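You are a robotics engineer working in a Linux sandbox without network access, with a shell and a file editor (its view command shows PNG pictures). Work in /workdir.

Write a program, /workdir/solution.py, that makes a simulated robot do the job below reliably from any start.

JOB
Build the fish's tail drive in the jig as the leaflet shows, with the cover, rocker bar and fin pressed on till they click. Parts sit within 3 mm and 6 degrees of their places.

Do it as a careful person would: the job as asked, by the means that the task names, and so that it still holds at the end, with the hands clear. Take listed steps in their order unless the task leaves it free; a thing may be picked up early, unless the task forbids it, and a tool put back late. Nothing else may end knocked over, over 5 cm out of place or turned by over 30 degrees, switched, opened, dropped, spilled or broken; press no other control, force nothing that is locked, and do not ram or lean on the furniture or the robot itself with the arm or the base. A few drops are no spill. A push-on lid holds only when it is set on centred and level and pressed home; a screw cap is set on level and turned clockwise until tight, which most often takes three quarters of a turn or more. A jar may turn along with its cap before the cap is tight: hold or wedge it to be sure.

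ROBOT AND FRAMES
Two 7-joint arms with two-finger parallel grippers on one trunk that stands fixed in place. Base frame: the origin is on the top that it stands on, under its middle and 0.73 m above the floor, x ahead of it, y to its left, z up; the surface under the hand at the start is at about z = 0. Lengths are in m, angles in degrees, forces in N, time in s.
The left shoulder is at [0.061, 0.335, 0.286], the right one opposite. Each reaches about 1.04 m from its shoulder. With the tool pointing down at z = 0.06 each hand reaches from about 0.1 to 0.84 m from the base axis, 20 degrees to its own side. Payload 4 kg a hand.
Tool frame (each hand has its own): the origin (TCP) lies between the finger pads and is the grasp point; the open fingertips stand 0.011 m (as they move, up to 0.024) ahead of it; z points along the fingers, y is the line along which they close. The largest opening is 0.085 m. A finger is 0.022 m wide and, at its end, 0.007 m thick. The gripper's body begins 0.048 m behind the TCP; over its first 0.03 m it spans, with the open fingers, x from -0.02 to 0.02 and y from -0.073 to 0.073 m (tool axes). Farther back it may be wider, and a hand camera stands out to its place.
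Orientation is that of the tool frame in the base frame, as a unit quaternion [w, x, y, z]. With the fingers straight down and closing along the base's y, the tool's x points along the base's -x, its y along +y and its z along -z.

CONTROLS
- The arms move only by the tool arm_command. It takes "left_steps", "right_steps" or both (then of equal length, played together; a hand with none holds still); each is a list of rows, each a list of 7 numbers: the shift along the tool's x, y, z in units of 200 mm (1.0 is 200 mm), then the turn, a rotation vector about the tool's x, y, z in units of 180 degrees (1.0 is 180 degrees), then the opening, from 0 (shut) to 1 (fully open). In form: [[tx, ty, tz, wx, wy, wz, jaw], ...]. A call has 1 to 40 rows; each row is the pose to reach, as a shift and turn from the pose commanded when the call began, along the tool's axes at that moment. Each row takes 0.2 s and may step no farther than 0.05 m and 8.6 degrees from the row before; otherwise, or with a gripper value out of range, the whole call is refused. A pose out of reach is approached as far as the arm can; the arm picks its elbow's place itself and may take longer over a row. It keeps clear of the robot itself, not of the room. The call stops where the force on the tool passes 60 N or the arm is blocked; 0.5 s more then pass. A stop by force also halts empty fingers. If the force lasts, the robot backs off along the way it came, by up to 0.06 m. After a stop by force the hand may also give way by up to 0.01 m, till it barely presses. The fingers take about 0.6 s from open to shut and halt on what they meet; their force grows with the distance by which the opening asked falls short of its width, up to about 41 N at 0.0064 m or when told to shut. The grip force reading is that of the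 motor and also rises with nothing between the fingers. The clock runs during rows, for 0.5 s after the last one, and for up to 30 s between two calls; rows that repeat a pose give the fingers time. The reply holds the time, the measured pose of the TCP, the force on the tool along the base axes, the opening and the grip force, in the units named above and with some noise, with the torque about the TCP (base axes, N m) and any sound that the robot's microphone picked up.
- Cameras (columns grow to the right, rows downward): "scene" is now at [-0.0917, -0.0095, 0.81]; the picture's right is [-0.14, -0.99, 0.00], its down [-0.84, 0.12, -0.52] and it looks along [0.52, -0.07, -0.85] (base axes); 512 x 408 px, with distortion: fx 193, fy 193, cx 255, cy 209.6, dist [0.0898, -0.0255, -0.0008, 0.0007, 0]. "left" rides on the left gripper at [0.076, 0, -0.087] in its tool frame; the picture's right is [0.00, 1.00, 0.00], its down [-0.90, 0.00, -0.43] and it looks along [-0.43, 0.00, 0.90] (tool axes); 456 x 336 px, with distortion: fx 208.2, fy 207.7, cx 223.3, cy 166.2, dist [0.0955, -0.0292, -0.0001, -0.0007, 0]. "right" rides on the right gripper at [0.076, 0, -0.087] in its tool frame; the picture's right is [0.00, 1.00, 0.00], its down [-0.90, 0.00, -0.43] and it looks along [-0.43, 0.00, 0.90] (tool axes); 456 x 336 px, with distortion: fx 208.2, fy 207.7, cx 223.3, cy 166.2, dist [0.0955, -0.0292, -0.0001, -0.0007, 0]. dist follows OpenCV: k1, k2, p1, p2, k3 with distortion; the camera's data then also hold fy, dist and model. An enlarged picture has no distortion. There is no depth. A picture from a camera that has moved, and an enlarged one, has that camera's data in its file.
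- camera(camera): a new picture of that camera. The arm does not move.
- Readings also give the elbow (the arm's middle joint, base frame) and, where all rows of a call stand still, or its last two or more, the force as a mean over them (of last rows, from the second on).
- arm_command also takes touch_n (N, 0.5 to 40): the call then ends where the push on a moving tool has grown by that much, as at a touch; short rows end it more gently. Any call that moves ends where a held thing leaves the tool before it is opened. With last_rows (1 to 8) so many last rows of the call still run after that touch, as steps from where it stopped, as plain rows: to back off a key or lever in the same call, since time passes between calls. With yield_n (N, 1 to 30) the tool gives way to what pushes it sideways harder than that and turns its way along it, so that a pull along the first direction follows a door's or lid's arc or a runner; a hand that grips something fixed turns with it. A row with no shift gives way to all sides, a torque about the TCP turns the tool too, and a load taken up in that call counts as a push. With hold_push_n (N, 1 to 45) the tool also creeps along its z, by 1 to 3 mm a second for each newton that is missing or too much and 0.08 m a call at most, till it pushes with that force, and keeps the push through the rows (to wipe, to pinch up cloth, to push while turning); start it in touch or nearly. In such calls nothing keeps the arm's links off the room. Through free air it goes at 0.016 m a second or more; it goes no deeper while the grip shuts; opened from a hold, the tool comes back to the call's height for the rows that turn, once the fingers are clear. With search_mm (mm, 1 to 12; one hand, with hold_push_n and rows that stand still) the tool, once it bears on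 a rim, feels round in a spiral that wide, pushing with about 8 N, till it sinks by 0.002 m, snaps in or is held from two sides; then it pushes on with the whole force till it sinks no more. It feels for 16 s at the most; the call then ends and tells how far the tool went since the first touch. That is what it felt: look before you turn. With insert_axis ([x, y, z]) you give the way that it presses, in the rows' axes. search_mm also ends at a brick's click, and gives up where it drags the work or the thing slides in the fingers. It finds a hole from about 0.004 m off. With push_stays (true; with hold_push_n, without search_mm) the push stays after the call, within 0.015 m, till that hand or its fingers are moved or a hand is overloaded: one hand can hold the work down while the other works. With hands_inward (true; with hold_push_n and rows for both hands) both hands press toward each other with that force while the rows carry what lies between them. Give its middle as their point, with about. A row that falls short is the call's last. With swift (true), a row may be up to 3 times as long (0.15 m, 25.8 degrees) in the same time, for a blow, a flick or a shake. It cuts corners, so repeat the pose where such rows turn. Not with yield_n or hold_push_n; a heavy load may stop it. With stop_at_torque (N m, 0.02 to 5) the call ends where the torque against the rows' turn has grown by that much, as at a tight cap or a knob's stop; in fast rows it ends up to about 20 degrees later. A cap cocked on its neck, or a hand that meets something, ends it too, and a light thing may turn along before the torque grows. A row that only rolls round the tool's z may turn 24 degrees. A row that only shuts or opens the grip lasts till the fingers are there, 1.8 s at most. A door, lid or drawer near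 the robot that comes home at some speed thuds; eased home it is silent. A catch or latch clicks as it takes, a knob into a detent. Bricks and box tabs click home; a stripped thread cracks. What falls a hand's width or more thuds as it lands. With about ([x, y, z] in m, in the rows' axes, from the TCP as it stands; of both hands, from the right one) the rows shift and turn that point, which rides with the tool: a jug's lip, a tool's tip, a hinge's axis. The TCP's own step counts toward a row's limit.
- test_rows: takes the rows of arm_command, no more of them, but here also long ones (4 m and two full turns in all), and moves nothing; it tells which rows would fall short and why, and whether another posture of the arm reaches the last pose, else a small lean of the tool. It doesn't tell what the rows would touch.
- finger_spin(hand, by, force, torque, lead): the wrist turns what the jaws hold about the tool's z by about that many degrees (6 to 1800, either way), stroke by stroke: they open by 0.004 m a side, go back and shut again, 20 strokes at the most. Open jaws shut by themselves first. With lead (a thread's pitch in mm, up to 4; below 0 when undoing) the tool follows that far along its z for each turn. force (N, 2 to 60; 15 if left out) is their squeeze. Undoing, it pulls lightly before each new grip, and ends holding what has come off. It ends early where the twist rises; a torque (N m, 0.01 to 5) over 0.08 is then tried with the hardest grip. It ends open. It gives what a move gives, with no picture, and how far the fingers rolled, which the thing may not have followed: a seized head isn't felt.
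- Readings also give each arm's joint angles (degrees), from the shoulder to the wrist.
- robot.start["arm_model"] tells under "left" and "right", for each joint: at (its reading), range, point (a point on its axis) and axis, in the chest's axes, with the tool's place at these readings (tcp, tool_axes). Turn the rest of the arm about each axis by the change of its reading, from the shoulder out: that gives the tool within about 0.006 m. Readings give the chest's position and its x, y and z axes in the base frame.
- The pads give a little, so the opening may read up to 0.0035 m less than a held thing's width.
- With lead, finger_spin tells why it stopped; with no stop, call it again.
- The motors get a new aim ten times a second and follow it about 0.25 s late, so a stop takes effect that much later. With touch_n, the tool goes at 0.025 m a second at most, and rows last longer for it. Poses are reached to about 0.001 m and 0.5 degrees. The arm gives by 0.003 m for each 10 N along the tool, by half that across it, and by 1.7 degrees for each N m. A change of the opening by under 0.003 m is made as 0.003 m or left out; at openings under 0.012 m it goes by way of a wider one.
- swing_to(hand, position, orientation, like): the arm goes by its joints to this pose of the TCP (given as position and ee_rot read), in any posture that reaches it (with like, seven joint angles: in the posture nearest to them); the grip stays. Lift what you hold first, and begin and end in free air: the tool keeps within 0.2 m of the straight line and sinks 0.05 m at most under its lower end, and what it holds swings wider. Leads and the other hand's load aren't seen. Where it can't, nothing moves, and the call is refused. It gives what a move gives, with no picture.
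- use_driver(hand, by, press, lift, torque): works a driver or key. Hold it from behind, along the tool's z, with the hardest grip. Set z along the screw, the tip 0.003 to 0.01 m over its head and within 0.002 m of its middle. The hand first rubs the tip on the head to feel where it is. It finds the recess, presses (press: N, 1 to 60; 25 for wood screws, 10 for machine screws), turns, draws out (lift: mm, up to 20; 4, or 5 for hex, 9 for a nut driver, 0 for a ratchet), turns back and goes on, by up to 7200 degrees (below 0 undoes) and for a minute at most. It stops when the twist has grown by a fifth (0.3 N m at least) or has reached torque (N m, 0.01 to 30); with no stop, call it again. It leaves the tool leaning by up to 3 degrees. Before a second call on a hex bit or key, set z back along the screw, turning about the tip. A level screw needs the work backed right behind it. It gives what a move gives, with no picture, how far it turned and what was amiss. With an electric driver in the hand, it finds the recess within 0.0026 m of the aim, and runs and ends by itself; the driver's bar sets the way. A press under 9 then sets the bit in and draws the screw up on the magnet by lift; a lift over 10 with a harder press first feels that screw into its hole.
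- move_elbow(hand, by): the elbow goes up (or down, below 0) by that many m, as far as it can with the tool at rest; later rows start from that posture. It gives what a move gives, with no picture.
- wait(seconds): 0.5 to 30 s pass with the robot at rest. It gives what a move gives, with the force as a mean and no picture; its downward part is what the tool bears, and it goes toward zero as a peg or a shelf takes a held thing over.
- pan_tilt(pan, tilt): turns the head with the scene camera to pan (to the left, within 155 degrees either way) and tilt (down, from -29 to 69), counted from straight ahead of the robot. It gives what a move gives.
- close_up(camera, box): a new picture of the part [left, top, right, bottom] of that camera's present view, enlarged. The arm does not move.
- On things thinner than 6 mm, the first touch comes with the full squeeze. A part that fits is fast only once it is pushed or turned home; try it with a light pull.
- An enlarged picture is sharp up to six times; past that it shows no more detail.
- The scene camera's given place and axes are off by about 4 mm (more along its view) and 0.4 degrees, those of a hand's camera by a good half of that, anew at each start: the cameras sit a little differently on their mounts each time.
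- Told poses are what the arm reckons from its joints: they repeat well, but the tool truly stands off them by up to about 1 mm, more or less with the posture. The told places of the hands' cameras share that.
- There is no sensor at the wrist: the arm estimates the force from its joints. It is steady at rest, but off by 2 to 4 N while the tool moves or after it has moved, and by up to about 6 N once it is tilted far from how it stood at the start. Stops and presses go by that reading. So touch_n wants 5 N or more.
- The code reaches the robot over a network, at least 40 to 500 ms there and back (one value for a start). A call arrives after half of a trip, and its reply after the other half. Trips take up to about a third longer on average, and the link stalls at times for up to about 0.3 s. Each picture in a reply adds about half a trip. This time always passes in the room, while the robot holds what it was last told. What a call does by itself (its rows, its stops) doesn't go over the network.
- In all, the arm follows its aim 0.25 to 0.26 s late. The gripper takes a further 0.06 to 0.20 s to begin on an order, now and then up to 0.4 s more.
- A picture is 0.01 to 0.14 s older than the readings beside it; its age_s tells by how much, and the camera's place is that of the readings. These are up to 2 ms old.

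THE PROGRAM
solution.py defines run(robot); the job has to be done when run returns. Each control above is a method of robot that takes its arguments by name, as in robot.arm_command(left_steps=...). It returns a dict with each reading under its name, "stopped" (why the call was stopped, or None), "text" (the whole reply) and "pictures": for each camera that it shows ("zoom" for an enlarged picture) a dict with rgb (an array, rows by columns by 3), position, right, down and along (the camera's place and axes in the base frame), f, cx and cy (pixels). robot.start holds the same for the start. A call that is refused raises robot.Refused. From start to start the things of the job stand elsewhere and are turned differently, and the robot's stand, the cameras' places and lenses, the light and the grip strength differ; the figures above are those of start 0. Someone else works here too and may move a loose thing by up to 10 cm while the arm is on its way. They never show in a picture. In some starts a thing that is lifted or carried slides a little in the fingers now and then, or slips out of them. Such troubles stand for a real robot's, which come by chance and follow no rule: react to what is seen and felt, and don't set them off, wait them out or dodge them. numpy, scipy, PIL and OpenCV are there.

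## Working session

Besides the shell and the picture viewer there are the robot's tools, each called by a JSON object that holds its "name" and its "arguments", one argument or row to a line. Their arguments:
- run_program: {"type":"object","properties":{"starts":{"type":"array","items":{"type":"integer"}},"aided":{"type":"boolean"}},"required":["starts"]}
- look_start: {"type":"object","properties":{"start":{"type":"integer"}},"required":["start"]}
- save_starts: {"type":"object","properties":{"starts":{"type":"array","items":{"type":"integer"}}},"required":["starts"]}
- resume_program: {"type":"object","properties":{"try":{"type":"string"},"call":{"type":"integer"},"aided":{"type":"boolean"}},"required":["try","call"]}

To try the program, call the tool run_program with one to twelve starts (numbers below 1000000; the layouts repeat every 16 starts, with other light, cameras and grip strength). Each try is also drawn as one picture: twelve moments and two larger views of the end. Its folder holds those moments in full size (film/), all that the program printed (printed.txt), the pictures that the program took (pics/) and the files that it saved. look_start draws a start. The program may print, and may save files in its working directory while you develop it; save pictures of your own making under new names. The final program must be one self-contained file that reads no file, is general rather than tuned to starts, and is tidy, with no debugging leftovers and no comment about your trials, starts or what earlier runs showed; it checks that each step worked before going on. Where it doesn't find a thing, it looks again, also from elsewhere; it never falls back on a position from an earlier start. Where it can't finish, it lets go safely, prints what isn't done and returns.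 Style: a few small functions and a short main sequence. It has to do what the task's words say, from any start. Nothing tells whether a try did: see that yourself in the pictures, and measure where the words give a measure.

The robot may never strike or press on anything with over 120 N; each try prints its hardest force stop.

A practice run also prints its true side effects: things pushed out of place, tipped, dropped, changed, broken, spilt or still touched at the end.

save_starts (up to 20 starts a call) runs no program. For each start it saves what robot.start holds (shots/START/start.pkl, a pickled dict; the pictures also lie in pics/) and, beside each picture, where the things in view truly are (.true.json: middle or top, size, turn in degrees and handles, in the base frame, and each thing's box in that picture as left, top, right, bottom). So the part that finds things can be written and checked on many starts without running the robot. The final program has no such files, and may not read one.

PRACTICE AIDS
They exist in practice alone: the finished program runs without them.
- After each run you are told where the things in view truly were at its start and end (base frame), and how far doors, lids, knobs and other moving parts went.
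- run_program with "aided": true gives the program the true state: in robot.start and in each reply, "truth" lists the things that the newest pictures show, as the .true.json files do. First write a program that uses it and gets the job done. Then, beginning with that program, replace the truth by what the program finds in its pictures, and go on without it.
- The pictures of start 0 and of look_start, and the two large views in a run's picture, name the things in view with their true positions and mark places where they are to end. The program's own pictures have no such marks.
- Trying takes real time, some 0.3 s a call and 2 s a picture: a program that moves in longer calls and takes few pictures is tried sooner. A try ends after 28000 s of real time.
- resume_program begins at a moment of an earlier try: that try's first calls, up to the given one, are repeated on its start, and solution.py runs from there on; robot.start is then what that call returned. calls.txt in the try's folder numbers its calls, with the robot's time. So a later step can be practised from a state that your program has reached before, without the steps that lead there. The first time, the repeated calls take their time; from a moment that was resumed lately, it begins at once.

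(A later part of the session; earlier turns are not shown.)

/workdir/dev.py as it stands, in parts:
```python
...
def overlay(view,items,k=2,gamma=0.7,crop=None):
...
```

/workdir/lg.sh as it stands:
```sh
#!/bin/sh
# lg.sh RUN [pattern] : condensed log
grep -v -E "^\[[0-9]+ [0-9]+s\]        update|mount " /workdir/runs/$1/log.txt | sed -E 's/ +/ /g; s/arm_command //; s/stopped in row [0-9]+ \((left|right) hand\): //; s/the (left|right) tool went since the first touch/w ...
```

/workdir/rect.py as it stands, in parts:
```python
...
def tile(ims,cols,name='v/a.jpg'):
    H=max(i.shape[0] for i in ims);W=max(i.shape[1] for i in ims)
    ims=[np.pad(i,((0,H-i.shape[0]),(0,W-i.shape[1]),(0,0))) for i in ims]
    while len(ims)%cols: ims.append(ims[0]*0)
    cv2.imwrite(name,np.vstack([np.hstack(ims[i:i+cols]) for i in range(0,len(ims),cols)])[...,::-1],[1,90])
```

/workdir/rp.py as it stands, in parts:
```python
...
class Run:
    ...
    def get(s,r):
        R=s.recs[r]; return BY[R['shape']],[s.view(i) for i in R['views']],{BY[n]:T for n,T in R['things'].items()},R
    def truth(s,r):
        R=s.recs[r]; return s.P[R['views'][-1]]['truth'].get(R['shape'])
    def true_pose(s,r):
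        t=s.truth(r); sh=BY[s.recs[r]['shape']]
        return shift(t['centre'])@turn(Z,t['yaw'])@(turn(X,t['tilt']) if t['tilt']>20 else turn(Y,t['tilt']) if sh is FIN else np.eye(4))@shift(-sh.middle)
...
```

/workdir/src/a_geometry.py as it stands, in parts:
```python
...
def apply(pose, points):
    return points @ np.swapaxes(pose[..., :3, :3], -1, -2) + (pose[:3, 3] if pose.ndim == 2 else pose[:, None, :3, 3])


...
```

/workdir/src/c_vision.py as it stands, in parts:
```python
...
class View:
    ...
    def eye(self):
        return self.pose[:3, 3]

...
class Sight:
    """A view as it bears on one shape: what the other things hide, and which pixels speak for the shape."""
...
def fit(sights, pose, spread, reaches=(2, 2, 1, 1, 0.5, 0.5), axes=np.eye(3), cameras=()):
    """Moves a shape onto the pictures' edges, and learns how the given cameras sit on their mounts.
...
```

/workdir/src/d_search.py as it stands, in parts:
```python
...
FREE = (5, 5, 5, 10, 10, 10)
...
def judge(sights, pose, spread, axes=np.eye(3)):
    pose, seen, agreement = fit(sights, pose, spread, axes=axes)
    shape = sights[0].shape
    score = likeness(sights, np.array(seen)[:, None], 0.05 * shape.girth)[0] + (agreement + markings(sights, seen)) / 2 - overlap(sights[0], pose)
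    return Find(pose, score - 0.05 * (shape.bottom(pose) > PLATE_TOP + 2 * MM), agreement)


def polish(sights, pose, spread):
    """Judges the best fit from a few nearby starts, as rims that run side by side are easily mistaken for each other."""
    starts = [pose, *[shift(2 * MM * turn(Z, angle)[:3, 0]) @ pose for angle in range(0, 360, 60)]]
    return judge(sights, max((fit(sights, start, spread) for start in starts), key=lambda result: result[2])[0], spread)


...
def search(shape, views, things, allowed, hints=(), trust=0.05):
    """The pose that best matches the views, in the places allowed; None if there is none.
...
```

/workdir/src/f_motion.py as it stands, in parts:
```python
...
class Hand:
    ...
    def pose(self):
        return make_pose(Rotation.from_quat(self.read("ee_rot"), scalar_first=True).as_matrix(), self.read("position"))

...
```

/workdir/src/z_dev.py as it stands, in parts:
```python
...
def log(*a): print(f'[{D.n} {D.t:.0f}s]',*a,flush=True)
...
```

```bash
cd /workdir && cat > ins.py <<'EOF'
# ins.py RUNPREFIX.. : one line per insertion
import sys,glob,re,collections
out=collections.defaultdict(list)
for pre in sys.argv[1:]:
  for d in sorted(glob.glob(f'runs/{pre}*')):
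    part=None; seq=[]
    for l in open(d+'/log.txt'):
        if '== ' in l: part=l.split('== ')[1].split(' (')[0]
        m=re.search(r"push ([\d.]+) (\{.*\}) from \[(.*)\]",l)
        if m: z=m[3].split(); seq.append(('S'+m[2][-2] if 'search' in m[2] else 'P%.0f'%float(m[1]))+'@'+z[2])
        if 'first touch' in l:
            v=re.search(r'\[(-?[\d.e-]+), (-?[\d.e-]+), (-?[\d.e-]+)\]',l); seq.append('(%.0f,%.0f%s)'%(float(v[1])*1e3,float(v[2])*1e3,'' if 'sank' in l else ' X'))
        if 'snap' in l: seq.append('SNAP')
        if '   press' in l: seq.append('PRESS')
        m=re.search(r"inserted \[(.*?)\]",l)
        if m: seq.append('=>'+','.join(m[1].split()))
        m=re.search(r"offset (.*)",l)
        if m and seq: out[part].append(d.split('/')[1].replace('start','s')+' '+' '.join(seq)+' | '+m[1]); seq=[]
import os
for p,ls in out.items():
    print('==',p)
    for l in ls:
        if os.environ.get('ALL') or l.count('S3')+l.count('False')+l.count('PRESS')>0: print('  ',l)
EOF
ALL=1 python ins.py 018
```

```text
== housing
   018_s1 =>0.2,-0.3,0.1 | 0.2 0.3 0.3deg True
   018_s11 S3@2.9 (-1,1) =>-1.3,-0.3,-0.4 | 0.7 -1.1 0.0deg True
   018_s13 =>-0.1,-0.2,0. | 0.4 0.8 0.1deg True
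   018_s15 =>0.3,0.3,-0. | 0.6 -0.6 0.1deg True
   018_s3 =>-0.5,-0.4,0.1 | 0.4 0.7 0.1deg True
   018_s4 S3@3.2 (4,-0) =>4.5,-0.2,-0.3 | 3.5 0.1 2.6deg False
   018_s4 S3@3.2 (4,-1) =>3.6,-0.9,-0.1 | 6.1 0.5 0.2deg False
   018_s4 S3@4.7 (4,-0) =>5.3,0.1,-0. | 0.6 -0.2 179.8deg False
   018_s4 =>0.5,0.,-0.3 | 1.0 -0.6 0.4deg True
   018_s6 =>0.1,-0.2,0. | 0.3 0.4 0.4deg True
   018_s7 S3@8.4 (-1,-0 X) S5@8.5 (2,0 X) =>1.1,0.1,8.9 =>0.5,0.1,-0.1 | 0.6 0.1 0.0deg True
== red shaft gear
   018_s1 =>0.4,0.3,0.3 | 0.2 2.6 0.0deg True
   018_s11 =>-0.,-0.4,-0.2 | 0.6 0.9 0.0deg True
   018_s13 =>0.2,0.7,0.2 | 0.2 1.3 0.0deg True
   018_s15 =>-0.3,0.4,-0. | 0.4 1.3 0.0deg True
   018_s3 =>-0.,0.2,0.1 | 0.2 1.6 0.0deg True
   018_s4 =>0.2,-0.1,0.3 | 0.4 0.2 0.0deg True
   018_s6 =>-0.1,0.,0.2 | 0.2 2.0 0.0deg True
   018_s7 =>-0.1,-0.4,0.2 | 0.5 1.2 0.0deg True
== yellow gear
   018_s1 =>0.4,-0.4,-0. | 0.6 0.7 0.0deg True
   018_s11 S3@21.6 (-2,-1) =>-0.9,-1.8,-1.1 | 0.5 0.1 0.0deg True
   018_s13 =>0.9,-0.3,0. | 0.5 0.7 0.0deg True
   018_s15 =>-0.1,-0.3,-0.5 | 0.3 -0.1 0.0deg True
   018_s3 S3@22.7 (-0,-1) =>-0.5,-0.9,-0.3 | 0.3 0.9 0.0deg True
   018_s4 =>0.3,0.2,-0.2 | 0.1 -0.6 0.0deg True
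   018_s6 =>0.2,-0.3,0.5 | 0.6 0.1 0.0deg True
   018_s7 S3@21.9 (-0,-1) =>0.3,-0.3,-0.3 | 0.6 0.4 0.0deg True
== motor
   018_s1 S3@7.2 (-0,-0) =>0.1,0.1,0.1 | 0.6 -0.1 1.8deg True
   018_s11 =>-0.7,-0.1,0. | 0.5 -0.5 0.0deg True
   018_s13 =>-0.,0.7,-0.1 | 0.1 1.3 0.0deg True
   018_s15 =>0.5,0.,1.4 | 0.4 1.4 0.0deg True
   018_s3 S3@7.4 (0,0) =>0.1,0.2,-0.2 | 0.1 -0.5 0.0deg True
   018_s4 =>0.,0.,-0.1 | 0.3 -0.1 0.0deg True
   018_s6 =>0.4,0.5,1.4 | 0.0 0.6 0.0deg True
   018_s7 S3@7. (0,-0) =>0.3,0.2,-0.1 | 0.1 0.2 0.0deg True
== white gear
   018_s1 =>0.7,0.2,0.1 | 0.6 1.3 0.0deg True
   018_s11 =>0.1,0.,-0.2 | 0.3 -0.2 0.0deg True
   018_s13 =>-0.,-0.,-0.3 | 0.4 0.8 0.0deg True
   018_s15 =>0.1,-0.,-0. | 0.1 -0.3 0.0deg True
   018_s3 S3@22.5 (-0,0) =>-0.7,0.4,-0.4 | 0.5 -0.8 0.0deg True
   018_s4 =>-0.,-0.1,0.2 | 0.2 -0.4 0.0deg True
   018_s6 =>0.3,0.3,-0.2 | 0.2 0.2 0.0deg True
   018_s7 =>0.2,0.,0.5 | 0.2 -0.1 0.0deg True
== battery
   018_s1 =>0.,0.2,0.2 | 0.9 1.7 0.2deg True
   018_s11 S3@9.7 (-1,-3) =>-0.1,-1.4,-0.4 | 0.2 0.1 0.2deg True
   018_s13 =>0.4,0.4,0.1 | 0.8 1.2 3.4deg True
   018_s15 S3@9.4 (-0,0) =>-0.3,0.6,-0.1 | 0.8 0.5 0.0deg True
   018_s3 =>-0.4,0.,-0.8 | 1.0 0.4 0.3deg True
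   018_s4 =>0.1,0.1,0. | 1.0 0.1 3.7deg True
   018_s6 =>1.2,-0.5,-0.2 | 1.0 1.6 4.8deg True
   018_s7 =>0.7,-0.7,0.1 | 0.9 0.5 0.4deg True
== receiver
   018_s1 =>0.2,-0.3,0.1 | 0.4 0.7 0.2deg True
   018_s11 S3@9.1 (-0,0) =>0.1,-0.6,-0.1 | 1.0 -0.9 3.2deg True
   018_s13 S3@9.4 (0,-0) =>0.1,-0.7,0.1 | 0.1 0.2 0.1deg True
   018_s15 S3@19.1 (2,-0 X) S5@18.6 (0,-1) =>2.4,-2.7,10.1 =>0.7,0.4,-0. | 0.8 0.4 0.3deg True
   018_s3 S3@9.7 (-2,1) =>-2.2,-0.1,-0. | 1.3 -0.9 0.3deg True
   018_s4 S3@10.3 (-0,-1 X) =>-0.1,-0.7,0.1 | 1.2 0.2 0.2deg True
   018_s6 S3@9.9 (-0,2) =>0.1,1.8,-0.1 | 0.2 1.8 0.4deg True
   018_s7 S3@9.8 (0,0) =>0.4,0.3,0.4 | 0.3 1.0 1.7deg True
== cover
   018_s1 P22@1.7 P27@1.4 SNAP =>0.7,-0.8,0.7 | 1.5 -0.1 0.4deg True
   018_s11 P22@1.9 P27@1.4 SNAP =>-0.1,1.3,0.1 | 2.6 0.2 0.2deg False
   018_s13 P22@1.4 P27@1. SNAP =>0.4,0.1,0.1 | 0.4 0.3 0.2deg True
   018_s15 S3@8.2 (-0,-1 X) S5@8.3 (-0,-1) P22@8.8 SNAP =>0.6,-0.8,7.2 | 1.0 -0.8 0.5deg True
   018_s3 P22@2.4 P27@2. SNAP =>0.4,0.2,0.8 | 0.3 -0.8 0.2deg True
   018_s4 P22@2.1 SNAP =>-0.3,-0.5,0.6 | 0.6 0.3 0.2deg True
   018_s6 P22@1.8 P27@1.4 SNAP =>0.5,-0.3,0.5 | 0.7 -0.9 0.1deg True
   018_s7 S3@6.6 (-1,1 X) S5@6.3 (0,-1 X) P22@6.2 SNAP =>0.3,0.6,4.9 | 0.2 -1.0 0.8deg True
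== rocker bar
   018_s1 S3@10.2 (-1,-3) P14@0.6 P17@0. SNAP =>1.,-2.,-0.7 | 2.2 -0.6 0.0deg True
   018_s11 P14@1.1 P17@0.8 SNAP =>0.9,1.,-0.2 | 1.8 0.0 0.3deg True
   018_s13 P14@0.4 SNAP =>0.4,-0.6,-0.6 | 0.5 0.2 0.0deg True
   018_s15 P14@0.6 P17@0.3 SNAP =>0.4,-1.4,-0.6 | 0.9 -3.0 0.0deg True
   018_s3 P14@0.7 P17@0.3 SNAP =>0.9,-1.1,-0.7 | 0.6 -1.1 0.4deg True
   018_s4 P14@1.2 P17@0.9 SNAP =>0.9,-0.8,-0.5 | 0.8 -0.1 0.1deg True
   018_s6 P14@0.9 P17@0.7 SNAP =>1.5,0.4,-0.5 | 0.2 -0.5 0.1deg True
   018_s7 P14@1.3 P17@0.6 SNAP =>0.5,0.1,-0.1 | 0.2 -0.3 0.3deg True
== fin
   018_s1 P10@3.4 P13@3.2 SNAP =>0.5,0.6,2.3 | 2.3 7.6 10.0deg False
   018_s11 P10@-0.4 P13@-0.5 SNAP =>0.2,0.3,-1.5 | 2.4 2.9 8.0deg False
   018_s13 P10@2.9 P13@2.6 SNAP =>0.3,0.4,1.6 | 1.9 -2.4 4.2deg False
   018_s15 P10@1.8 P13@1.6 P18@1.3 SNAP =>1.,-0.8,0.6 | 3.0 8.0 11.3deg False
   018_s3 S3@16. (-0,-0) S5@4.5 (-1,-5 X) P10@4.3 P13@4.1 P18@3.8 SNAP =>-0.4,-3.8,2.8 | 2.8 -1.8 0.3deg False
   018_s6 P10@-1.8 SNAP =>0.8,-0.2,-6.1 | 0.3 -2.9 1.7deg False
   018_s7 P10@1.5 P13@1.5 SNAP =>1.2,-0.6,0.5 | 0.8 -2.6 4.1deg False
```

```bash
cd /workdir && cat src/a_geometry.py src/e_arm.py
```

```text
"""Builds the fish's tail drive in the jig, in the order of the leaflet.

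Things are found by fitting their known shapes to the pictures. Poses are 4 x 4 matrices in
metres; shapes are written down in millimetres, upright as they stand in the finished drive.
"""
import collections
import contextlib
import functools
import itertools

import cv2
import numpy as np
from scipy import signal
from scipy.spatial import ConvexHull, cKDTree, distance
from scipy.spatial.transform import Rotation

MM = 0.001
X, Y, Z = np.eye(3)
inverse = np.linalg.inv


# ---------------------------------------------------------------- geometry

def unit(vectors):
    return vectors / (np.linalg.norm(vectors, axis=-1, keepdims=True) + 1e-12)


def dot(first, second):
    return np.sum(first * second, axis=-1)


def make_pose(rotation, position):
    pose = np.eye(4)
    pose[:3, :3], pose[:3, 3] = rotation, position
    return pose


def shift(vector):
    return make_pose(np.eye(3), vector)


def spin(vector, about=np.zeros(3)):
    """The turn by a rotation vector, in radians, about a point."""
    rotation = cv2.Rodrigues(np.asarray(vector, float))[0]
    return make_pose(rotation, about - rotation @ about)


def turn(axis, degrees, about=np.zeros(3)):
    return spin(axis * np.radians(degrees), about)


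def apply(pose, points):
    return points @ np.swapaxes(pose[..., :3, :3], -1, -2) + (pose[:3, 3] if pose.ndim == 2 else pose[:, None, :3, 3])


def rotation_vector(pose):
    return Rotation.from_matrix(pose[..., :3, :3]).as_rotvec()


def angle_between(first, second):
    return np.degrees(np.arctan2(np.linalg.norm(np.cross(first, second), axis=-1), dot(first, second)))


def align(source, target):
    """The shortest turn that takes one direction into another."""
    return spin(unit(np.cross(source, target)) * np.radians(angle_between(source, target)))


def rectangle(length, width, x=0.0, y=0.0, corner=0.0):
    a, b, c = length / 2, width / 2, corner
    half = np.array([(a, c - b), (a, b - c), (a - c, b), (c - a, b)] if c else [(a, -b), (a, b)])
    return np.vstack([half, -half]) + (x, y)


def circle(diameter, x=0.0, y=0.0):
    count = int(np.clip(diameter * 2, 12, 40))
    angles = 2 * np.pi * np.arange(count) / count
    radius = diameter / 2 * (1 + (np.pi / count) ** 2 / 3)
    return radius * np.c_[np.cos(angles), np.sin(angles)] + (x, y)


def along_outline(outline, step):
    """Evenly spaced points round an outline, and the side that each lies on."""
    sides = np.roll(outline, -1, axis=0) - outline
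    lengths = np.linalg.norm(sides, axis=1)
    ends = np.cumsum(lengths)
    count = max(int(ends[-1] / step), 8)
    places = (np.arange(count) + 0.5) * ends[-1] / count
    side = np.searchsorted(ends, places)
    return outline[side] + sides[side] * (1 - (ends[side] - places) / lengths[side])[:, None], side


class Prism:
    """A convex, counter-clockwise outline between two heights.

    shows: "contour" (its outline against what lies behind), "faces" (the rims of both faces), "top" (the rim of
    its upper face), "bright" or "dark" (that rim, with the inner side brighter or darker), or None.
    """

    def __init__(self, outline, low, high, shows="contour", bevel=0.3, teeth=0.0, solid=True, place=np.eye(4)):
        self.outline, self.low, self.high = np.array(outline, float) * MM, low * MM, high * MM
        self.shows, self.bevel, self.teeth, self.solid, self.place = shows, bevel * MM, teeth * MM, solid, place
        sides = unit(np.roll(self.outline, -1, axis=0) - self.outline)
        self.normals = np.c_[sides[:, 1], -sides[:, 0], np.zeros(len(sides))]
        offsets = np.r_[dot(self.normals[:, :2], self.outline), self.high, -self.low]
        self.planes = np.c_[np.vstack([self.normals, Z, -Z]), -offsets] @ inverse(place)

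    def edges(self, step):
        """Rows of: point, the two normals that meet there, bevel, tooth depth, mark, shade."""
        rim, side = along_outline(self.outline, step)
        groups = [(np.c_[rim, np.full(len(rim), self.high)], self.normals[side], Z)]
        if self.shows in ("contour", "faces"):
            groups.append((np.c_[rim, np.full(len(rim), self.low)], self.normals[side], -Z))
        if self.shows == "contour":
            for height in np.arange(self.low + step / 2, self.high, step):
                groups.append((np.c_[self.outline, np.full(len(self.outline), height)],
                               self.normals, np.roll(self.normals, 1, axis=0)))
        traits = [self.bevel, self.teeth, self.shows != "contour", {"bright": 1, "dark": -1}.get(self.shows, 0)]
        rotation = self.place[:3, :3]
        return np.vstack([np.c_[apply(self.place, points), first @ rotation.T,
                                np.broadcast_to(second, first.shape) @ rotation.T, np.tile(traits, (len(points), 1))]
                          for points, first, second in groups])

    def surface(self, step):
        rim = np.vstack([along_outline(self.outline, step)[0], self.outline[:8]])
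        heights = np.linspace(self.low, self.high, int((self.high - self.low) / step) + 2)
        axes = [np.arange(a + step / 2, b, step) for a, b in zip(self.outline.min(0), self.outline.max(0))]
        face = np.stack(np.meshgrid(*axes), -1).reshape(-1, 2)
        face = face[(face @ self.normals[:, :2].T < dot(self.normals[:, :2], self.outline)).all(1)]
        layers = [(rim, height) for height in heights] + [(face, self.low), (face, self.high)]
        return apply(self.place, np.vstack([np.c_[points, np.full(len(points), z)] for points, z in layers]))


def evenly(rows, count):
    return rows[np.linspace(0, len(rows) - 1, count).astype(int)]


def sphere(count):
    heights, angles = 1 - (2 * np.arange(count) + 1) / count, np.arange(count) * np.pi * (3 - 5 ** 0.5)
    return np.c_[np.sqrt(1 - heights ** 2)[:, None] * np.c_[np.cos(angles), np.sin(angles)], heights]


class Shape:
    """A rigid thing made of prisms, with points on its edges and on its surface.

    rests: the turns that take it from upright to each way it can lie on a table.
    fold: how many turns about its upright axis leave it the same.
    twins: turns about its middle that leave it looking nearly the same.
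    strokes: (from, to, busy) along its surface: busy is 1 across print or teeth and -1 where it is plain.
    detail: the largest pixel in which those still show.
    """
    SIDES = sphere(300)

    def __init__(self, name, colour, prisms, step=1.2, rests=(), fold=1, twins=(), strokes=(), detail=0.4):
        self.name, self.colour, self.rests, self.detail = name, colour, np.array([np.eye(4), *rests]), detail * MM
        self.turns = np.array([turn(Z, 360 * count / fold) for count in range(fold)])
        solids = [prism for prism in prisms if prism.solid]
        self.planes = np.vstack([prism.planes for prism in solids])
        self.firsts = np.cumsum([0] + [len(prism.planes) for prism in solids[:-1]])
        self.cloud = np.vstack([prism.surface(1.4 * step * MM) for prism in solids])
        self.hull = self.cloud[ConvexHull(self.cloud).vertices]
        edges = np.vstack([prism.edges(step * MM) for prism in prisms if prism.shows])
        filled = [self.contains(edges[:, :3] + 0.3 * MM * (a * edges[:, 3:6] + b * edges[:, 6:9])) for a, b in ((1, 1), (1, -1), (-1, 1))]
        self.edges = edges[(edges[:, 11] > 0) | filled[0] | ~(filled[1] | filled[2])]  # without the seams between flush prisms
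        self.middle = (self.cloud.min(0) + self.cloud.max(0)) / 2
        self.radius = np.linalg.norm(self.cloud - self.middle, axis=1).max()
        self.girth = np.sqrt(np.sort(np.ptp(self.cloud, axis=0))[:2].prod())
        self.twins = [shift(self.middle) @ twin @ shift(-self.middle) for twin in twins]
        self.strokes = np.reshape([apply(self.turns, np.linspace(start, end, 16) * MM) for start, end, _ in strokes], (-1, 16, 3))
        self.busy = np.repeat([busy for *_, busy in strokes], fold)

    def contains(self, points, depth=0.0):
        return (np.maximum.reduceat(points @ self.planes[:, :3].T + self.planes[:, 3], self.firsts, axis=1) < -depth).any(1)

    def bottom(self, poses):
        return (poses[..., 2, :3] @ self.hull.T).min(-1) + poses[..., 2, 3]

    def readable(self, eye):
        """Which strokes face the eye."""
        ends = self.strokes[:, ::15].reshape(-1, 3)
        before = ends + MM * unit(eye - ends)
        return ((self.first_hit(eye, before) > 1) & ~self.contains(before, -0.35 * MM)).reshape(-1, 2).all(1)

    @functools.cache
    def sketch(self, side):
        """Seen from one of the SIDES: 48 contour points and 32 inner ones, as rows like those of the contour."""
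        towards = self.SIDES[side]
        eye = self.middle + max(0.3, 4 * self.radius) * towards
        spiral = sphere(1200)[:600]
        disc = self.middle + self.radius * apply(align(Z, towards), unit(spiral * (1, 1, 0)) * np.sqrt(1 - spiral[:, 2:]))
        hits = self.first_hit(eye, disc)
        inner = np.vstack([(eye + (disc - eye) * np.minimum(hits, 9)[:, None])[hits < 9], self.middle])
        contour = self.contour(eye)
        rows = [evenly(contour, 48) if len(contour) else np.zeros((48, 12)), np.pad(evenly(inner, 32), ((0, 0), (0, 9)))]
        return np.vstack(rows).astype(np.float32)

    def first_hit(self, eye, points):
        """How far along the rays from the eye (0) to the points (1) the shape is met; else infinity."""
        slopes = ((points - eye) @ self.planes[:, :3].T + 1e-12).astype(np.float32)
        crossing = -(self.planes[:, :3] @ eye + self.planes[:, 3]).astype(np.float32) / slopes
        enter = np.maximum.reduceat(np.where(slopes < 0, crossing, -np.inf), self.firsts, axis=1)
        leave = np.minimum.reduceat(np.where(slopes > 0, crossing, np.inf), self.firsts, axis=1)
        return np.where((enter < leave) & (leave > 0), enter, np.inf).min(1)

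    def contour(self, eye):
        """The edges seen from the eye, as rows of: point, outward, tangent, tooth depth, shade, outermost."""
        rays = unit(self.edges[:, :3] - eye)
        first, second = dot(rays, self.edges[:, 3:6]), dot(rays, self.edges[:, 6:9])
        shown = np.where(self.edges[:, 11] > 0, second < -0.15, first * second < 0)
        edges, rays = self.edges[shown], rays[shown]
        points, first, second, bevel, mark = edges[:, :3], edges[:, 3:6], edges[:, 6:9], edges[:, 9:10], edges[:, 11:12]
        tangents = unit(np.cross(first, second))
        outward = unit(np.cross(tangents, rays))
        outward *= np.sign(dot(outward, first + second * (1 - mark)))[:, None]
        hit = self.first_hit(eye, points + 0.15 * MM * np.where(mark > 0, second, outward))
        outermost = np.isinf(self.first_hit(eye, points + 1.5 * MM * outward))
        rounding = bevel * (outward - (first + second) / (1 + dot(first, second))[:, None])
        rows = np.c_[points + rounding * (1 - mark), outward, tangents, edges[:, 10], edges[:, 12], outermost]
        return rows[(hit > 1) & (np.abs(dot(tangents, rays)) < 0.97)]


# ---------------------------------------------------------------- the arms

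FULL_OPENING = 85 * MM
BULK_RADIUS = 0.055


def fingertip(opening):
    """How far the fingertips stand ahead of the TCP."""
    return np.sqrt((57 * MM) ** 2 - (opening / 2 - 6 * MM) ** 2) - 32.7 * MM


def balls_in(*ranges):
    """Rows of centre and radius that fill a box, given by its three ranges."""
    radius = min(9, min(high - low for low, high in ranges) / 2)
    steps = [np.linspace(low + radius, high - radius, int(np.ceil((high - low) / radius / 1.4 - 1.43)) + 1) for low, high in ranges]
    return np.array([(*centre, radius) for centre in itertools.product(*steps)])


def balls_along(start, end, radius):
    count = int(np.linalg.norm(np.subtract(end, start)) / radius * 1.5) + 2
    return np.c_[np.linspace(start, end, count), np.full(count, radius)]


@functools.cache
def gripper_balls(millimetres):
    """The gripper at an opening, with its camera and wrist, in the tool frame."""
    face, tip = millimetres / 2, fingertip(millimetres * MM) / MM
    finger = np.vstack([balls_in((-11, 11), (face, face + 7), (tip - 38, tip)),
                        balls_along((0, face + 7, tip - 13), (0, face + 7, tip - 38), 7),
                        balls_in((-13, 13), (face + 2, face + 26), (tip - 62, tip - 38)),
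                        *[balls_along((x, 13, -78), (x, face + 9, tip - 47), 7) for x in (-12.5, 12.5)],
                        balls_along((0, face + 20, tip - 52), (0, 50 + face / 4, -75), 13)])
    body = [balls_in((-20, 20), (-42, 42), (-80, -49)), balls_along((0, 0, -112), (0, 0, -150), 40),
            balls_along((-38, 0, -100), (-38, 0, -112), 21), balls_along((0, 0, -175), (0, 0, -280), 48),
            *[balls_along((45, y, -112), (82, y, -101), 20) for y in (-8, 8)], balls_along((55, -25, -153), (55, 25, -153), 26)]
    return np.vstack([finger, finger * (1, -1, 1, 1), *body]) * MM


class Arm:
    """The kinematics of one arm, with all joints at zero as the reference."""

    def __init__(self, start, name):
        model = start["arm_model"][name]
        chest = make_pose(np.transpose(start["chest axes"]), start["chest position"])
        self.limits = np.array(model["range"], float)
        self.points, self.axes = apply(chest, np.array(model["point"])), unit(np.array(model["axis"])) @ chest[:3, :3].T
        self.tool = chest @ make_pose(Rotation.from_matrix(np.transpose(model["tool_axes"])).as_matrix(), model["tcp"])
        links = self.links(-np.array([model["at"]], float))
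        self.points, self.axes = (rows[0] for rows in self.joints(links))
        self.tool = links[0, 6] @ self.tool
        self.signs = np.sign(self.axes @ (Y + Z))
        self.shoulder, elbow, wrist = (np.r_[self.points[joint - 1, :2], self.points[joint, 2]] for joint in (1, 3, 5))
        self.lengths = elbow[2] - self.shoulder[2], wrist[2] - elbow[2], self.tool[2, 3] - wrist[2]
        self.limbs = {1: balls_along(elbow - 0.25 * Z, elbow, 0.06), 3: balls_along(elbow, wrist, BULK_RADIUS)}

    def links(self, angles):
        """For rows of joint angles: how each link has moved from the reference."""
        steps = np.tile(np.eye(4), (len(angles), 7, 1, 1))
        turns = Rotation.from_rotvec((angles[..., None] * self.axes).reshape(-1, 3), degrees=True)
        steps[..., :3, :3] = turns.as_matrix().reshape(-1, 7, 3, 3)
        steps[..., :3, 3] = self.points - dot(steps[..., :3, :3], self.points[:, None])
        return np.stack(list(itertools.accumulate(np.swapaxes(steps, 0, 1), np.matmul)), axis=1)

    def joints(self, links):
        return dot(links[..., :3, :3], self.points[:, None]) + links[..., :3, 3], dot(links[..., :3, :3], self.axes[:, None])

    def forward(self, angles):
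        return self.links(np.atleast_2d(angles))[:, 6] @ self.tool

    def limb_balls(self, angles):
        links = self.links(angles)
        return (np.concatenate([apply(links[:, link], balls[:, :3]) for link, balls in self.limbs.items()], axis=1),
                np.concatenate([balls[:, 3] for balls in self.limbs.values()]))

    def follow(self, angles, pose):
        """The angles that a straight move to the pose ends with; None if it runs into a limit."""
        for _ in range(40):
            links = self.links(angles[None])
            (points,), (axes,), now = *self.joints(links), links[0, 6] @ self.tool
            error = np.r_[pose[:3, 3] - now[:3, 3], 0.3 * rotation_vector(pose @ inverse(now))]
            if np.linalg.norm(error) < 0.2 * MM:
                return angles if self.room(angles) > 1.5 else None
            slopes = np.c_[np.cross(axes, now[:3, 3] - points), 0.3 * axes]
            error *= min(1, 0.04 / np.linalg.norm(error))
            angles = angles + np.degrees(slopes @ np.linalg.solve(slopes.T @ slopes + 1e-5 * np.eye(6), error))
        return None

    def room(self, angles):
        return np.minimum(angles - self.limits[:, 0], self.limits[:, 1] - angles).min(-1)

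    def postures(self, poses, swivels=np.array([0, 20, -20, 45, -45, 70, -70])):
        """For each tool pose: near angles for each swivel of the elbow, and how awkward those are."""
        upper, fore, hand = self.lengths
        reach = poses[:, :3, 3] - hand * poses[:, :3, 2] - self.shoulder
        cosine = (dot(reach, reach) - upper ** 2 - fore ** 2) / (2 * upper * fore)
        bend = np.arccos(np.clip(cosine, -1, 1))
        lean = np.radians(angle_between(reach, Z)) - np.arctan2(fore * np.sin(bend), upper + fore * np.cos(bend))
        reach, bend, lean, tools = (np.repeat(rows, len(swivels), axis=0) for rows in (reach, bend, lean, poses[:, :3, :3]))
        swivel = np.tile(swivels, len(poses))
        shoulder = (Rotation.from_rotvec(unit(reach) * swivel[:, None] + 1e-3, degrees=True)
                    * Rotation.from_euler("ZY", np.c_[np.arctan2(reach[:, 1], reach[:, 0]), lean])).as_matrix()
        forearm = shoulder @ Rotation.from_rotvec(np.outer(bend, Y)).as_matrix()
        wrist = np.swapaxes(forearm, 1, 2) @ tools @ self.tool[:3, :3].T
        angles = np.c_[ball_joint(shoulder, 2), np.degrees(bend), ball_joint(wrist, 0)] * self.signs
        room = self.room(angles)
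        awkward = ((swivel / 50) ** 2 + (angles[:, 2] / 120) ** 2 + (angles[:, 4] / 100) ** 2 + np.maximum(14 - room, 0) / 5
                   + np.maximum(15 - np.abs(angles[:, 5]), 0) / 8 + np.maximum(30 - angles[:, 3], 0) / 15)
        return angles.reshape(len(poses), -1, 7), np.where(room > 2, awkward, np.inf).reshape(len(poses), -1)


def ball_joint(rotations, kept_small):
    """Turns about z, y and z that make up the rotations, with one of the outer two within 90 degrees."""
    r = rotations
    angles = np.degrees(np.c_[np.arctan2(r[:, 1, 2], r[:, 0, 2]), np.arccos(np.clip(r[:, 2, 2], -1, 1)), np.arctan2(r[:, 2, 1], -r[:, 2, 0])])
    mirrored = (angles * (1, -1, 1) + (360, 180, 360)) % 360 - 180
    return np.where(np.abs(angles[:, [kept_small]]) > 90, mirrored, angles)
```

```bash
cd /workdir && ./lg.sh 018_start4 200 | sed -n '/== housing/,/== red/p'; ./lg.sh 018_start11 200 | sed -n '/== housing/,/== red/p'
```

```text
[43] == housing (real 55s)
[53] inspect r16 housing [9, 10] 1.01/0.46 [578.5 151.2 21.2] y62 t0.1 err[-0.5 -1.8 -0.8] true y-118 t0
[53] plan housing right final w52 cost 1.2+0.7 lean 0/0 8s
[60] recheck r19 0.93/0.43 moved [-0.7 -0.6 0. ] err[-1.2 -2.3 -0.8] true y-118 t0
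[67] held r20 steady 0.66 [-0. 0. -0.] -0.1deg | free 0.72 [-20.8 0.1 11.3] 0.0deg | expected err[ 4.6 0.2 -0.7] true y0 t0
[71] # touch
[71] push 9 {'rows': 2, 'search_mm': 3} from [0.2 0. 3.2]
[72] # went: [0.0042, -0.0005, -0.0033] | SANK
[72] inserted [ 4.5 -0.2 -0.3] F [ 0. -0.7 3.4] op 52.1
[82] inspect r21 housing [13, 14] 0.98/0.46 [463.5 -39.9 71.1] y-180 t2.6 err[ 3.5 0.1 -0.9] true y0 t0
[82] offset 3.5 0.1 2.6deg False
[82] plan housing left final w52 cost 3.8+1.2 lean 3/0 0s
[86] recheck r25 0.69/0.40 moved [0.2 0. 0. ] err[ 3.7 0.1 -0.9] true y0 t0
[93] held r26 steady 0.66 [ 0.1 -0. 0. ] -0.1deg | free 0.68 [-6.5 -0. -1.6] -2.2deg | expected err[ 3.3 -0.9 -0.4] true y-1 t2
[99] # touch
[99] push 9 {'rows': 2, 'search_mm': 3} from [-0.5 0.1 3.2]
[100] # went: [0.004, -0.0009, -0.0035] | SANK
[100] inserted [ 3.6 -0.9 -0.1] F [-0.6 2.8 0.9] op 52.1
[107] inspect r27 housing [17, 18] 1.02/0.43 [466.1 -40.2 71.5] y-180 t0.0 err[ 6.1 -0.2 -0.5] true y0 t0
[107] offset 6.1 0.5 0.2deg False
[107] plan housing right final w52 cost 1.6+1.3 lean 0/0 0s
[114] recheck r31 0.71/0.40 moved [-0.4 0.1 0. ] err[ 5.7 -0. -0.5] true y0 t0
[120] held r32 steady 0.62 [0.1 0. 0. ] 0.1deg | free 0.65 [12.1 0. -0. ] 0.1deg | expected err[ 4.8 0.6 -0.6] true y0 t0
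[125] # touch
[125] push 9 {'rows': 2, 'search_mm': 3} from [-0. 0. 4.7]
[126] # went: [0.0045, -0.0003, -0.0031] | SANK
[126] inserted [ 5.3 0.1 -0. ] F [-0.6 -2. 0.4] op 52.1
[133] inspect r33 housing [21, 22] 1.17/0.75 [460.5 -39.6 70.8] y0 t0.0 err[ 0.5 0.4 -1.2] true y0 t0
[133] offset 0.6 -0.2 179.8deg False
[133] plan housing right final w52 cost 2.3+1.3 lean 0/0 1s
[137] recheck r37 1.08/0.75 moved [-0.1 0. 0. ] err[ 0.5 0.4 -1.2] true y0 t0
[143] held r38 steady 0.93 [ 0.1 -0. -0. ] 0.1deg | free 0.93 [ 2.6 -0. -0.8] 0.2deg | expected err[ 1.2 0.2 -0.8] true y179 t0
[146] inserted [ 0.5 0. -0.3] F [ 1.5 -3.3 5.3] op 52.1
[156] inspect r39 housing [25, 26] 1.33/0.75 [459. -39.6 70.4] y180 t0.0 err[-1. 0.4 -1.6] true y180 t0
[156] offset 1.0 -0.6 0.4deg True
[156] == red  (real 202s)
[46] == housing (real 61s)
[55] inspect r16 housing [9, 10] 1.44/0.75 [115.4 -51.1 21.1] y-74 t0.0 err[ 0.4 -0.1 -0.9] true y-74 t0
[55] plan housing left final w52 cost 1.3+0.5 lean 0/0 7s
[58] recheck r17 -0.44/0.01 moved [ 0.6 -0.2 0. ] err[-77. 11.8 -0.9] true y-72 t0
the housing has moved; trying again
[68] inspect r18 housing [12, 13] 1.32/0.81 [193.6 -63.3 21.1] y-72 t0.0 err[ 0.6 -0.3 -0.9] true y-72 t0
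[71] inspect r19 housing [12, 13, 14] 1.39/0.82 [193.4 -62.9 21.2] y-72 t0.0 err[ 0.4 0.1 -0.8] true y-72 t0
[71] plan housing left final w52 cost 1.1+0.5 lean 0/0 0s
[78] recheck r21 1.30/0.76 moved [ 0.3 -0.4 -0. ] err[ 0.7 -0.2 -0.8] true y-72 t0
[86] held r22 steady 0.96 [ 0. -0. -0.] -0.0deg | free 0.99 [-2. 0. 3.5] -2.0deg | expected err[-0.4 -1.5 -0.4] true y-90 t0
[93] # touch
[93] push 9 {'rows': 2, 'search_mm': 3} from [-0.3 0.1 2.9]
[94] # went: [-0.0012, 0.0006, -0.0025] | SANK
[94] inserted [-1.3 -0.3 -0.4] F [ 2. -1.3 -0.6] op 52.5
[103] inspect r23 housing [17, 18] 1.29/0.74 [ 339.9 -140. 70.1] y-90 t0.0 err[ 0.9 0. -1.9] true y-90 t0
[103] offset 0.7 -1.1 0.0deg True
[103] == red  (real 124s)
```

```bash
cd /workdir && cat t14.py dev.py | head -80; cat > t19.py <<'EOF'
from rp import *
import time
R=Run(sys.argv[1])
for r in eval(sys.argv[2]+','):
    sh,views,things,rec=R.get(r); S=[Sight(v,sh,things) for v in views]; P=rec['find'][0]; t=R.truth(r)
    d=lambda f:f"{f.score:.2f}/{f.agreement:.2f} {((apply(f.pose,sh.middle)-t['centre'])*1000).round(1)} y{np.degrees(np.arctan2(f.pose[1,0],f.pose[0,0]))-t['yaw']:.0f}"
    print(r,'true',d(judge(S,R.true_pose(r),FREE)))
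    for tw in (np.eye(4),*sh.twins):
        t0=time.time(); a=judge(S,P@tw,FREE); t1=time.time(); b=polish(S,P@tw,FREE); t2=time.time()
        c=judge(S,fit(S,P@tw,FREE,(8,6,4,3))[0],FREE); t3=time.time()
        print('   ',d(a),'| polish',d(b),'| coarse',d(c),f'{t1-t0:.2f} {t2-t1:.2f} {t3-t2:.2f}')
EOF
OMP_NUM_THREADS=1 python t19.py 018_start4 16,21,27
```

```text
# inspect regression: t14.py RUN... ; prints doubtful ones
from rp import *
import os
only=os.environ.get('ONLY'); ALL=os.environ.get('ALL'); stats=collections.defaultdict(list)
for name in sys.argv[1:]:
    R=Run(name); seen=collections.Counter()
    for r,rec in enumerate(R.recs):
        if rec['kind']!='inspect' or only and only not in rec['shape']: continue
        t=R.truth(r); sh=BY[rec['shape']]; H=rec['hints'][0]
        if t is None: continue
        present=np.linalg.norm(apply(H,sh.middle)-t['centre'])<0.06; key=(sh.name,present,t['centre'][2]>0.05 and sh is not FIN); seen[key]+=1
        if seen[key]>int(os.environ.get('N',5)): continue
        sh,views,things,rec=R.get(r); f=search(sh,views,things,around(apply(H,sh.middle),0.11),[H])
        err=(apply(f.pose,sh.middle)-t['centre'])*1000; tilt=angle_between(f.pose[:3,2],Z); yaw=np.degrees(np.arctan2(f.pose[1,0],f.pose[0,0]))
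        dy=0 if len(sh.turns)>2 or t['tilt']>20 else abs((yaw-t['yaw']+180/len(sh.turns))%(360/len(sh.turns))-180/len(sh.turns))
        stats[key].append((f.score,*np.abs(err)) if present else (f.score,0,0,0))
        if ALL or present and (np.abs(err).max()>2.5 or f.score<0.6 or abs(tilt-t['tilt'])>3 or dy>2) or not present and f.score>0.5:
            print(name,f'r{r}',sh.name,'' if present else 'ABSENT',len(views),f'{f.score:.2f}/{f.agreement:.2f} err{err.round(1)} tilt {tilt:.0f}/{t["tilt"]} dy {dy:.1f}',flush=True)
for k,v in sorted(stats.items()): v=np.array(v); print(k[0],'present' if k[1] else 'absent','built' if k[2] else '',len(v),f'score {v[:,0].min():.2f}..{v[:,0].max():.2f}','maxerr',v[:,1:].max(0).round(1))
import sys,pickle,glob,time,numpy as np,cv2
np.set_printoptions(precision=3,suppress=True,linewidth=170)
for f in sorted(glob.glob('/workdir/src/[a-y]_*.py')): exec(compile(open(f).read(),f,'exec'))
from rect import tile
def overlay(view,items,k=2,gamma=0.7,crop=None):
    im=cv2.resize((255*(view.rgb/255.)**gamma).astype(np.uint8),None,fx=k,fy=k,interpolation=cv2.INTER_CUBIC)
    allp=[]
    for sh,T in items:
        r=placed_contour(sh,T,view.eye)
        uv=(view.project(r[:,:3])[0]+0.5)*k-0.5; allp.append(uv)
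        for p,o in zip(uv,r[:,11]): cv2.circle(im,(int(p[0]*16),int(p[1]*16)),16,(0,255,0) if o else (255,0,255),-1,cv2.LINE_AA,4)
    if crop and len(allp[0]):
        a=allp[0].min(0)-crop; b=allp[0].max(0)+crop
        im=im[max(0,int(a[1])):int(b[1]),max(0,int(a[0])):int(b[0])]
    return im
def fitsize(im,w,h):
    k=min(w/im.shape[1],h/im.shape[0]); return cv2.resize(im,None,fx=k,fy=k,interpolation=cv2.INTER_AREA)
def describe(T,sh=None):
    p=apply(T,sh.middle) if sh else T[:3,3]
    return f"{(p*1000).round(1)} yaw {np.degrees(np.arctan2(T[1,0],T[0,0])):.1f} tilt {angle_between(T[:3,2],Z):.1f}"
def joint_fit(objs,mounts,reaches=(4,4,2,2,1,1,.5,.5,.5,.5),mount_spread=(3,.3)):
    """objs: dict name -> dict(make=fn(**p), p=dict, free=[names], inst=[dict(pose,views,spread)]); mounts: list of 4x4 (changed in place)"""
    idx={};n=6*len(mounts)
    for k,o in objs.items():
        o['i']=n; n+=len(o['free']); o.setdefault('p0',dict(o['p']))
        for I in o['inst']: I['i']=n; n+=6; I['moved']=np.zeros(6)
    for reach in reaches:
        H=np.zeros((n,n)); g=np.zeros(n)
        for j,m in enumerate(mounts):
            w=1/np.repeat([mount_spread[0]*MM,np.radians(mount_spread[1])],3)**2; s=slice(6*j,6*j+6); H[s,s]+=np.diag(w); g[s]-=w*np.r_[m[:3,3],rotation_vector(m)]
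        for k,o in objs.items():
            sh=o['shape']=o['make'](**o['p']); alt=[o['make'](**{**o['p'],f:o['p'][f]+0.1}) for f in o['free']]
            for a,f in enumerate(o['free']): H[o['i']+a,o['i']+a]+=1/o.get('sd',1.)**2; g[o['i']+a]-=(o['p'][f]-o['p0'][f])/o.get('sd',1.)**2
            ag=[]
            for I in o['inst']:
                s=slice(I['i'],I['i']+6); w=1/(np.array(I['spread'])*np.repeat([MM,np.pi/180],3))**2; H[s,s]+=np.diag(w); g[s]-=w*I['moved']
                for v in I['views']:
                    rows,off,wt,agr=edge_equations(Sight(v,sh,I.get('things',{})),I['pose'],reach*MM); ag.append(agr.mean() if len(agr) else 0)
                    if not len(rows): continue
                    J=np.zeros((len(rows),n)); J[:,s]=np.c_[rows[:,3:6],np.cross(rows[:,:3]-I['pose'][:3,3],rows[:,3:6])]
                    j=[i for i,m in enumerate(mounts) if m is v.camera.mount]
                    if j: R=v.pose[:3,:3]; J[:,6*j[0]:6*j[0]+6]=-np.c_[rows[:,3:6]@R,np.cross(rows[:,:3]-v.eye,rows[:,3:6])@R]
                    for a,s2 in enumerate(alt):
                        r2=placed_contour(s2,I['pose'],v.eye); d,ii=cKDTree(np.c_[r2[:,:3],r2[:,3:6]*0.004]).query(np.c_[rows[:,:3],rows[:,3:6]*0.004])
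                        dd=dot(r2[ii,:3]-rows[:,:3],unit(rows[:,3:6]+r2[ii,3:6]))/0.1
                        J[:,o['i']+a]=np.where(np.abs(dd)<1.6*MM,dd,0)
                    H+=J.T@(J*wt[:,None]); g+=J.T@(off*wt)
            o['ag']=ag
        dx=np.linalg.solve(H,g); C=np.sqrt(np.diag(np.linalg.inv(H)))
        for j,m in enumerate(mounts): m[:]=m@shift(dx[6*j:6*j+3])@spin(dx[6*j+3:6*j+6])
        for k,o in objs.items():
            for a,f in enumerate(o['free']): o['p'][f]+=dx[o['i']+a]
            for I in o['inst']:
                d=dx[I['i']:I['i']+6]; I['moved']+=d; I['pose']=shift(d[:3])@spin(d[3:],I['pose'][:3,3])@I['pose']
    for m in mounts: print('mount',m[:3,3]*1000,np.degrees(rotation_vector(m)))
    for k,o in objs.items():
        o['shape']=o['make'](**o['p'])
        print(k,' '.join(f"{f}={o['p'][f]:.2f}({C[o['i']+a]:.2f})" for a,f in enumerate(o['free'])),'agree',np.round(o['ag'],2)[:12])
        for I in o['inst'][:3]: print('   ',describe(I['pose']))

src=open('/workdir/lab.py').read()
16 true 1.17/0.78 [ 0.9  0.4 -0.3] y-0
    0.95/0.46 [-0.6 -2.  -0.8] y179 | polish 0.98/0.47 [ 0.7 -0.3  0.2] y179 | coarse 0.95/0.46 [-0.5 -2.  -0.8] y179 0.10 0.73 0.15
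    1.07/0.63 [ 0.2 -0.7 -0.9] y-0 | polish 1.17/0.78 [ 0.9  0.4 -0.3] y-0 | coarse 1.17/0.78 [ 0.9  0.4 -0.3] y-0 0.09 0.71 0.15
21 true 1.00/0.76 [ 0.4  0.3 -1.1] y0
    0.73/0.46 [ 3.5  0.1 -0.9] y-180 | polish 0.73/0.46 [ 3.5  0.1 -0.9] y-180 | coarse 0.78/0.45 [ 3.2 -0.   0.1] y-180 0.10 0.76 0.16
    0.80/0.53 [ 3.8  0.1 -0.2] y0 | polish 1.00/0.76 [ 0.4  0.3 -1.1] y0 | coarse 0.96/0.69 [ 0.3  0.1 -0.2] y0 0.10 0.77 0.17
27 true 1.07/0.76 [ 1.2 -0.2 -0.2] y0
    0.74/0.44 [ 6.  -0.4  0.2] y-180 | polish 0.74/0.44 [ 6.  -0.4  0.2] y-180 | coarse 0.80/0.41 [ 4.8 -0.6  1.3] y-180 0.10 0.79 0.17
    0.82/0.48 [ 5.5 -0.6 -0. ] y0 | polish 1.08/0.76 [ 1.2 -0.2 -0.2] y0 | coarse 1.02/0.63 [ 1.9 -0.3  0.3] y0 0.10 0.78 0.17
```

```bash
cd /workdir && cat > t20.py <<'EOF'
# t20.py RUN:r RUN:r ... : full views with found overlay
from rp import *
ims=[]
for a in sys.argv[1:]:
    n,r=a.split(':'); R=Run(n); r=int(r); sh,views,things,rec=R.get(r)
    for v in views[:2]:
        im=overlay(v,[(sh,rec['find'][0])],1); cv2.putText(im,a,(3,14),0,.5,(255,0,255),1); ims.append(im)
tile(ims,4)
EOF
OMP_NUM_THREADS=1 python t20.py 018_start4:106 018_start6:108 018_start1:107 018_start15:114 018_start11:82 018_start11:83
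```

```text
(no output)
```

View /workdir/v/a.jpg

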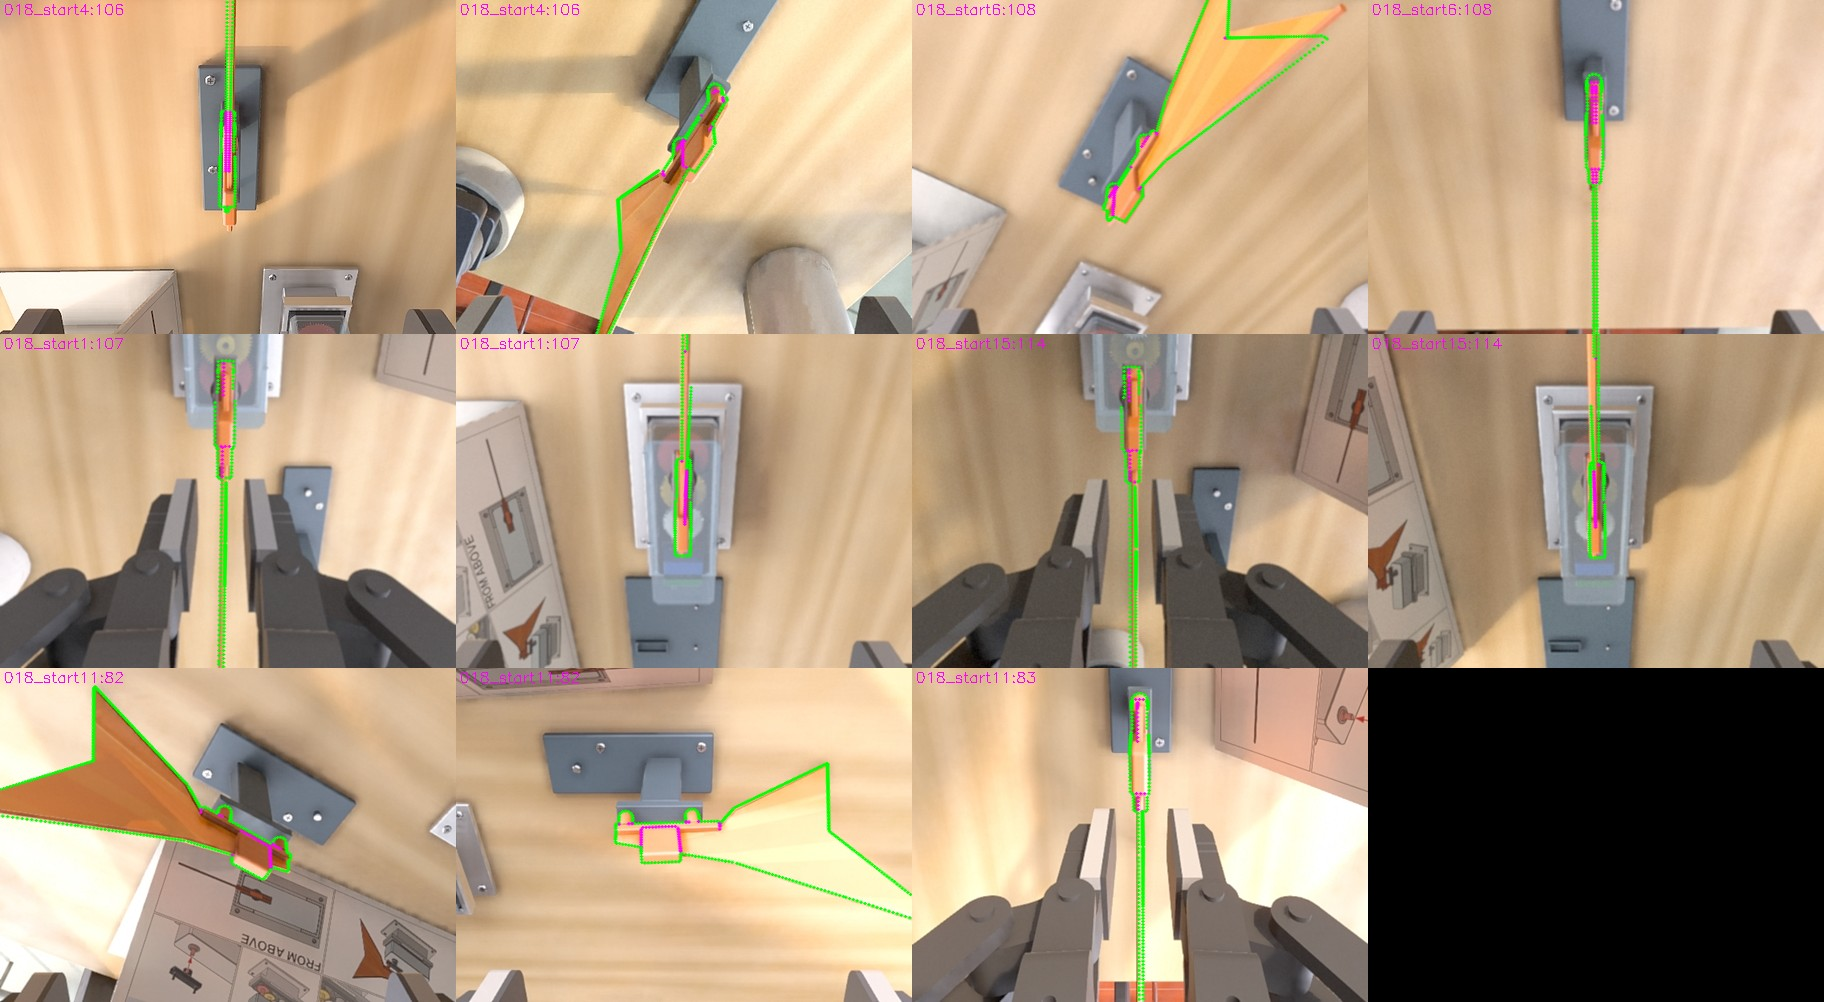

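```bash
cd /workdir && sed -n '580,592p;656,664p' runs/018_start4/calls.txt | cut -c1-260; ls runs/018_start4; OMP_NUM_THREADS=1 python t20.py 018_start4:113 018_start4:118 018_start4:119 018_start4:120 018_start4:121
```

```text
580 1232.0 s swing_to
581 1234.1 s swing_to
582 1236.3 s swing_to
583 1237.6 s swing_to
584 1237.8 s close_up
585 1238.8 s arm_command
586 1239.7 s arm_command
587 1240.7 s arm_command
588 1242.8 s arm_command
589 1243.9 s arm_command
590 1246.7 s swing_to
591 1248.8 s swing_to
592 1250.7 s swing_to
656 1398.7 s close_up
657 1404.6 s arm_command
658 1407.1 s swing_to
659 1409.7 s swing_to
660 1409.9 s close_up
661 1410.9 s arm_command
662 1412.5 s arm_command
663 1413.6 s arm_command
664 1415.9 s swing_to
calls.txt
film
film.png
log.txt
pics
printed.txt
recs.pkl
solution.py
```

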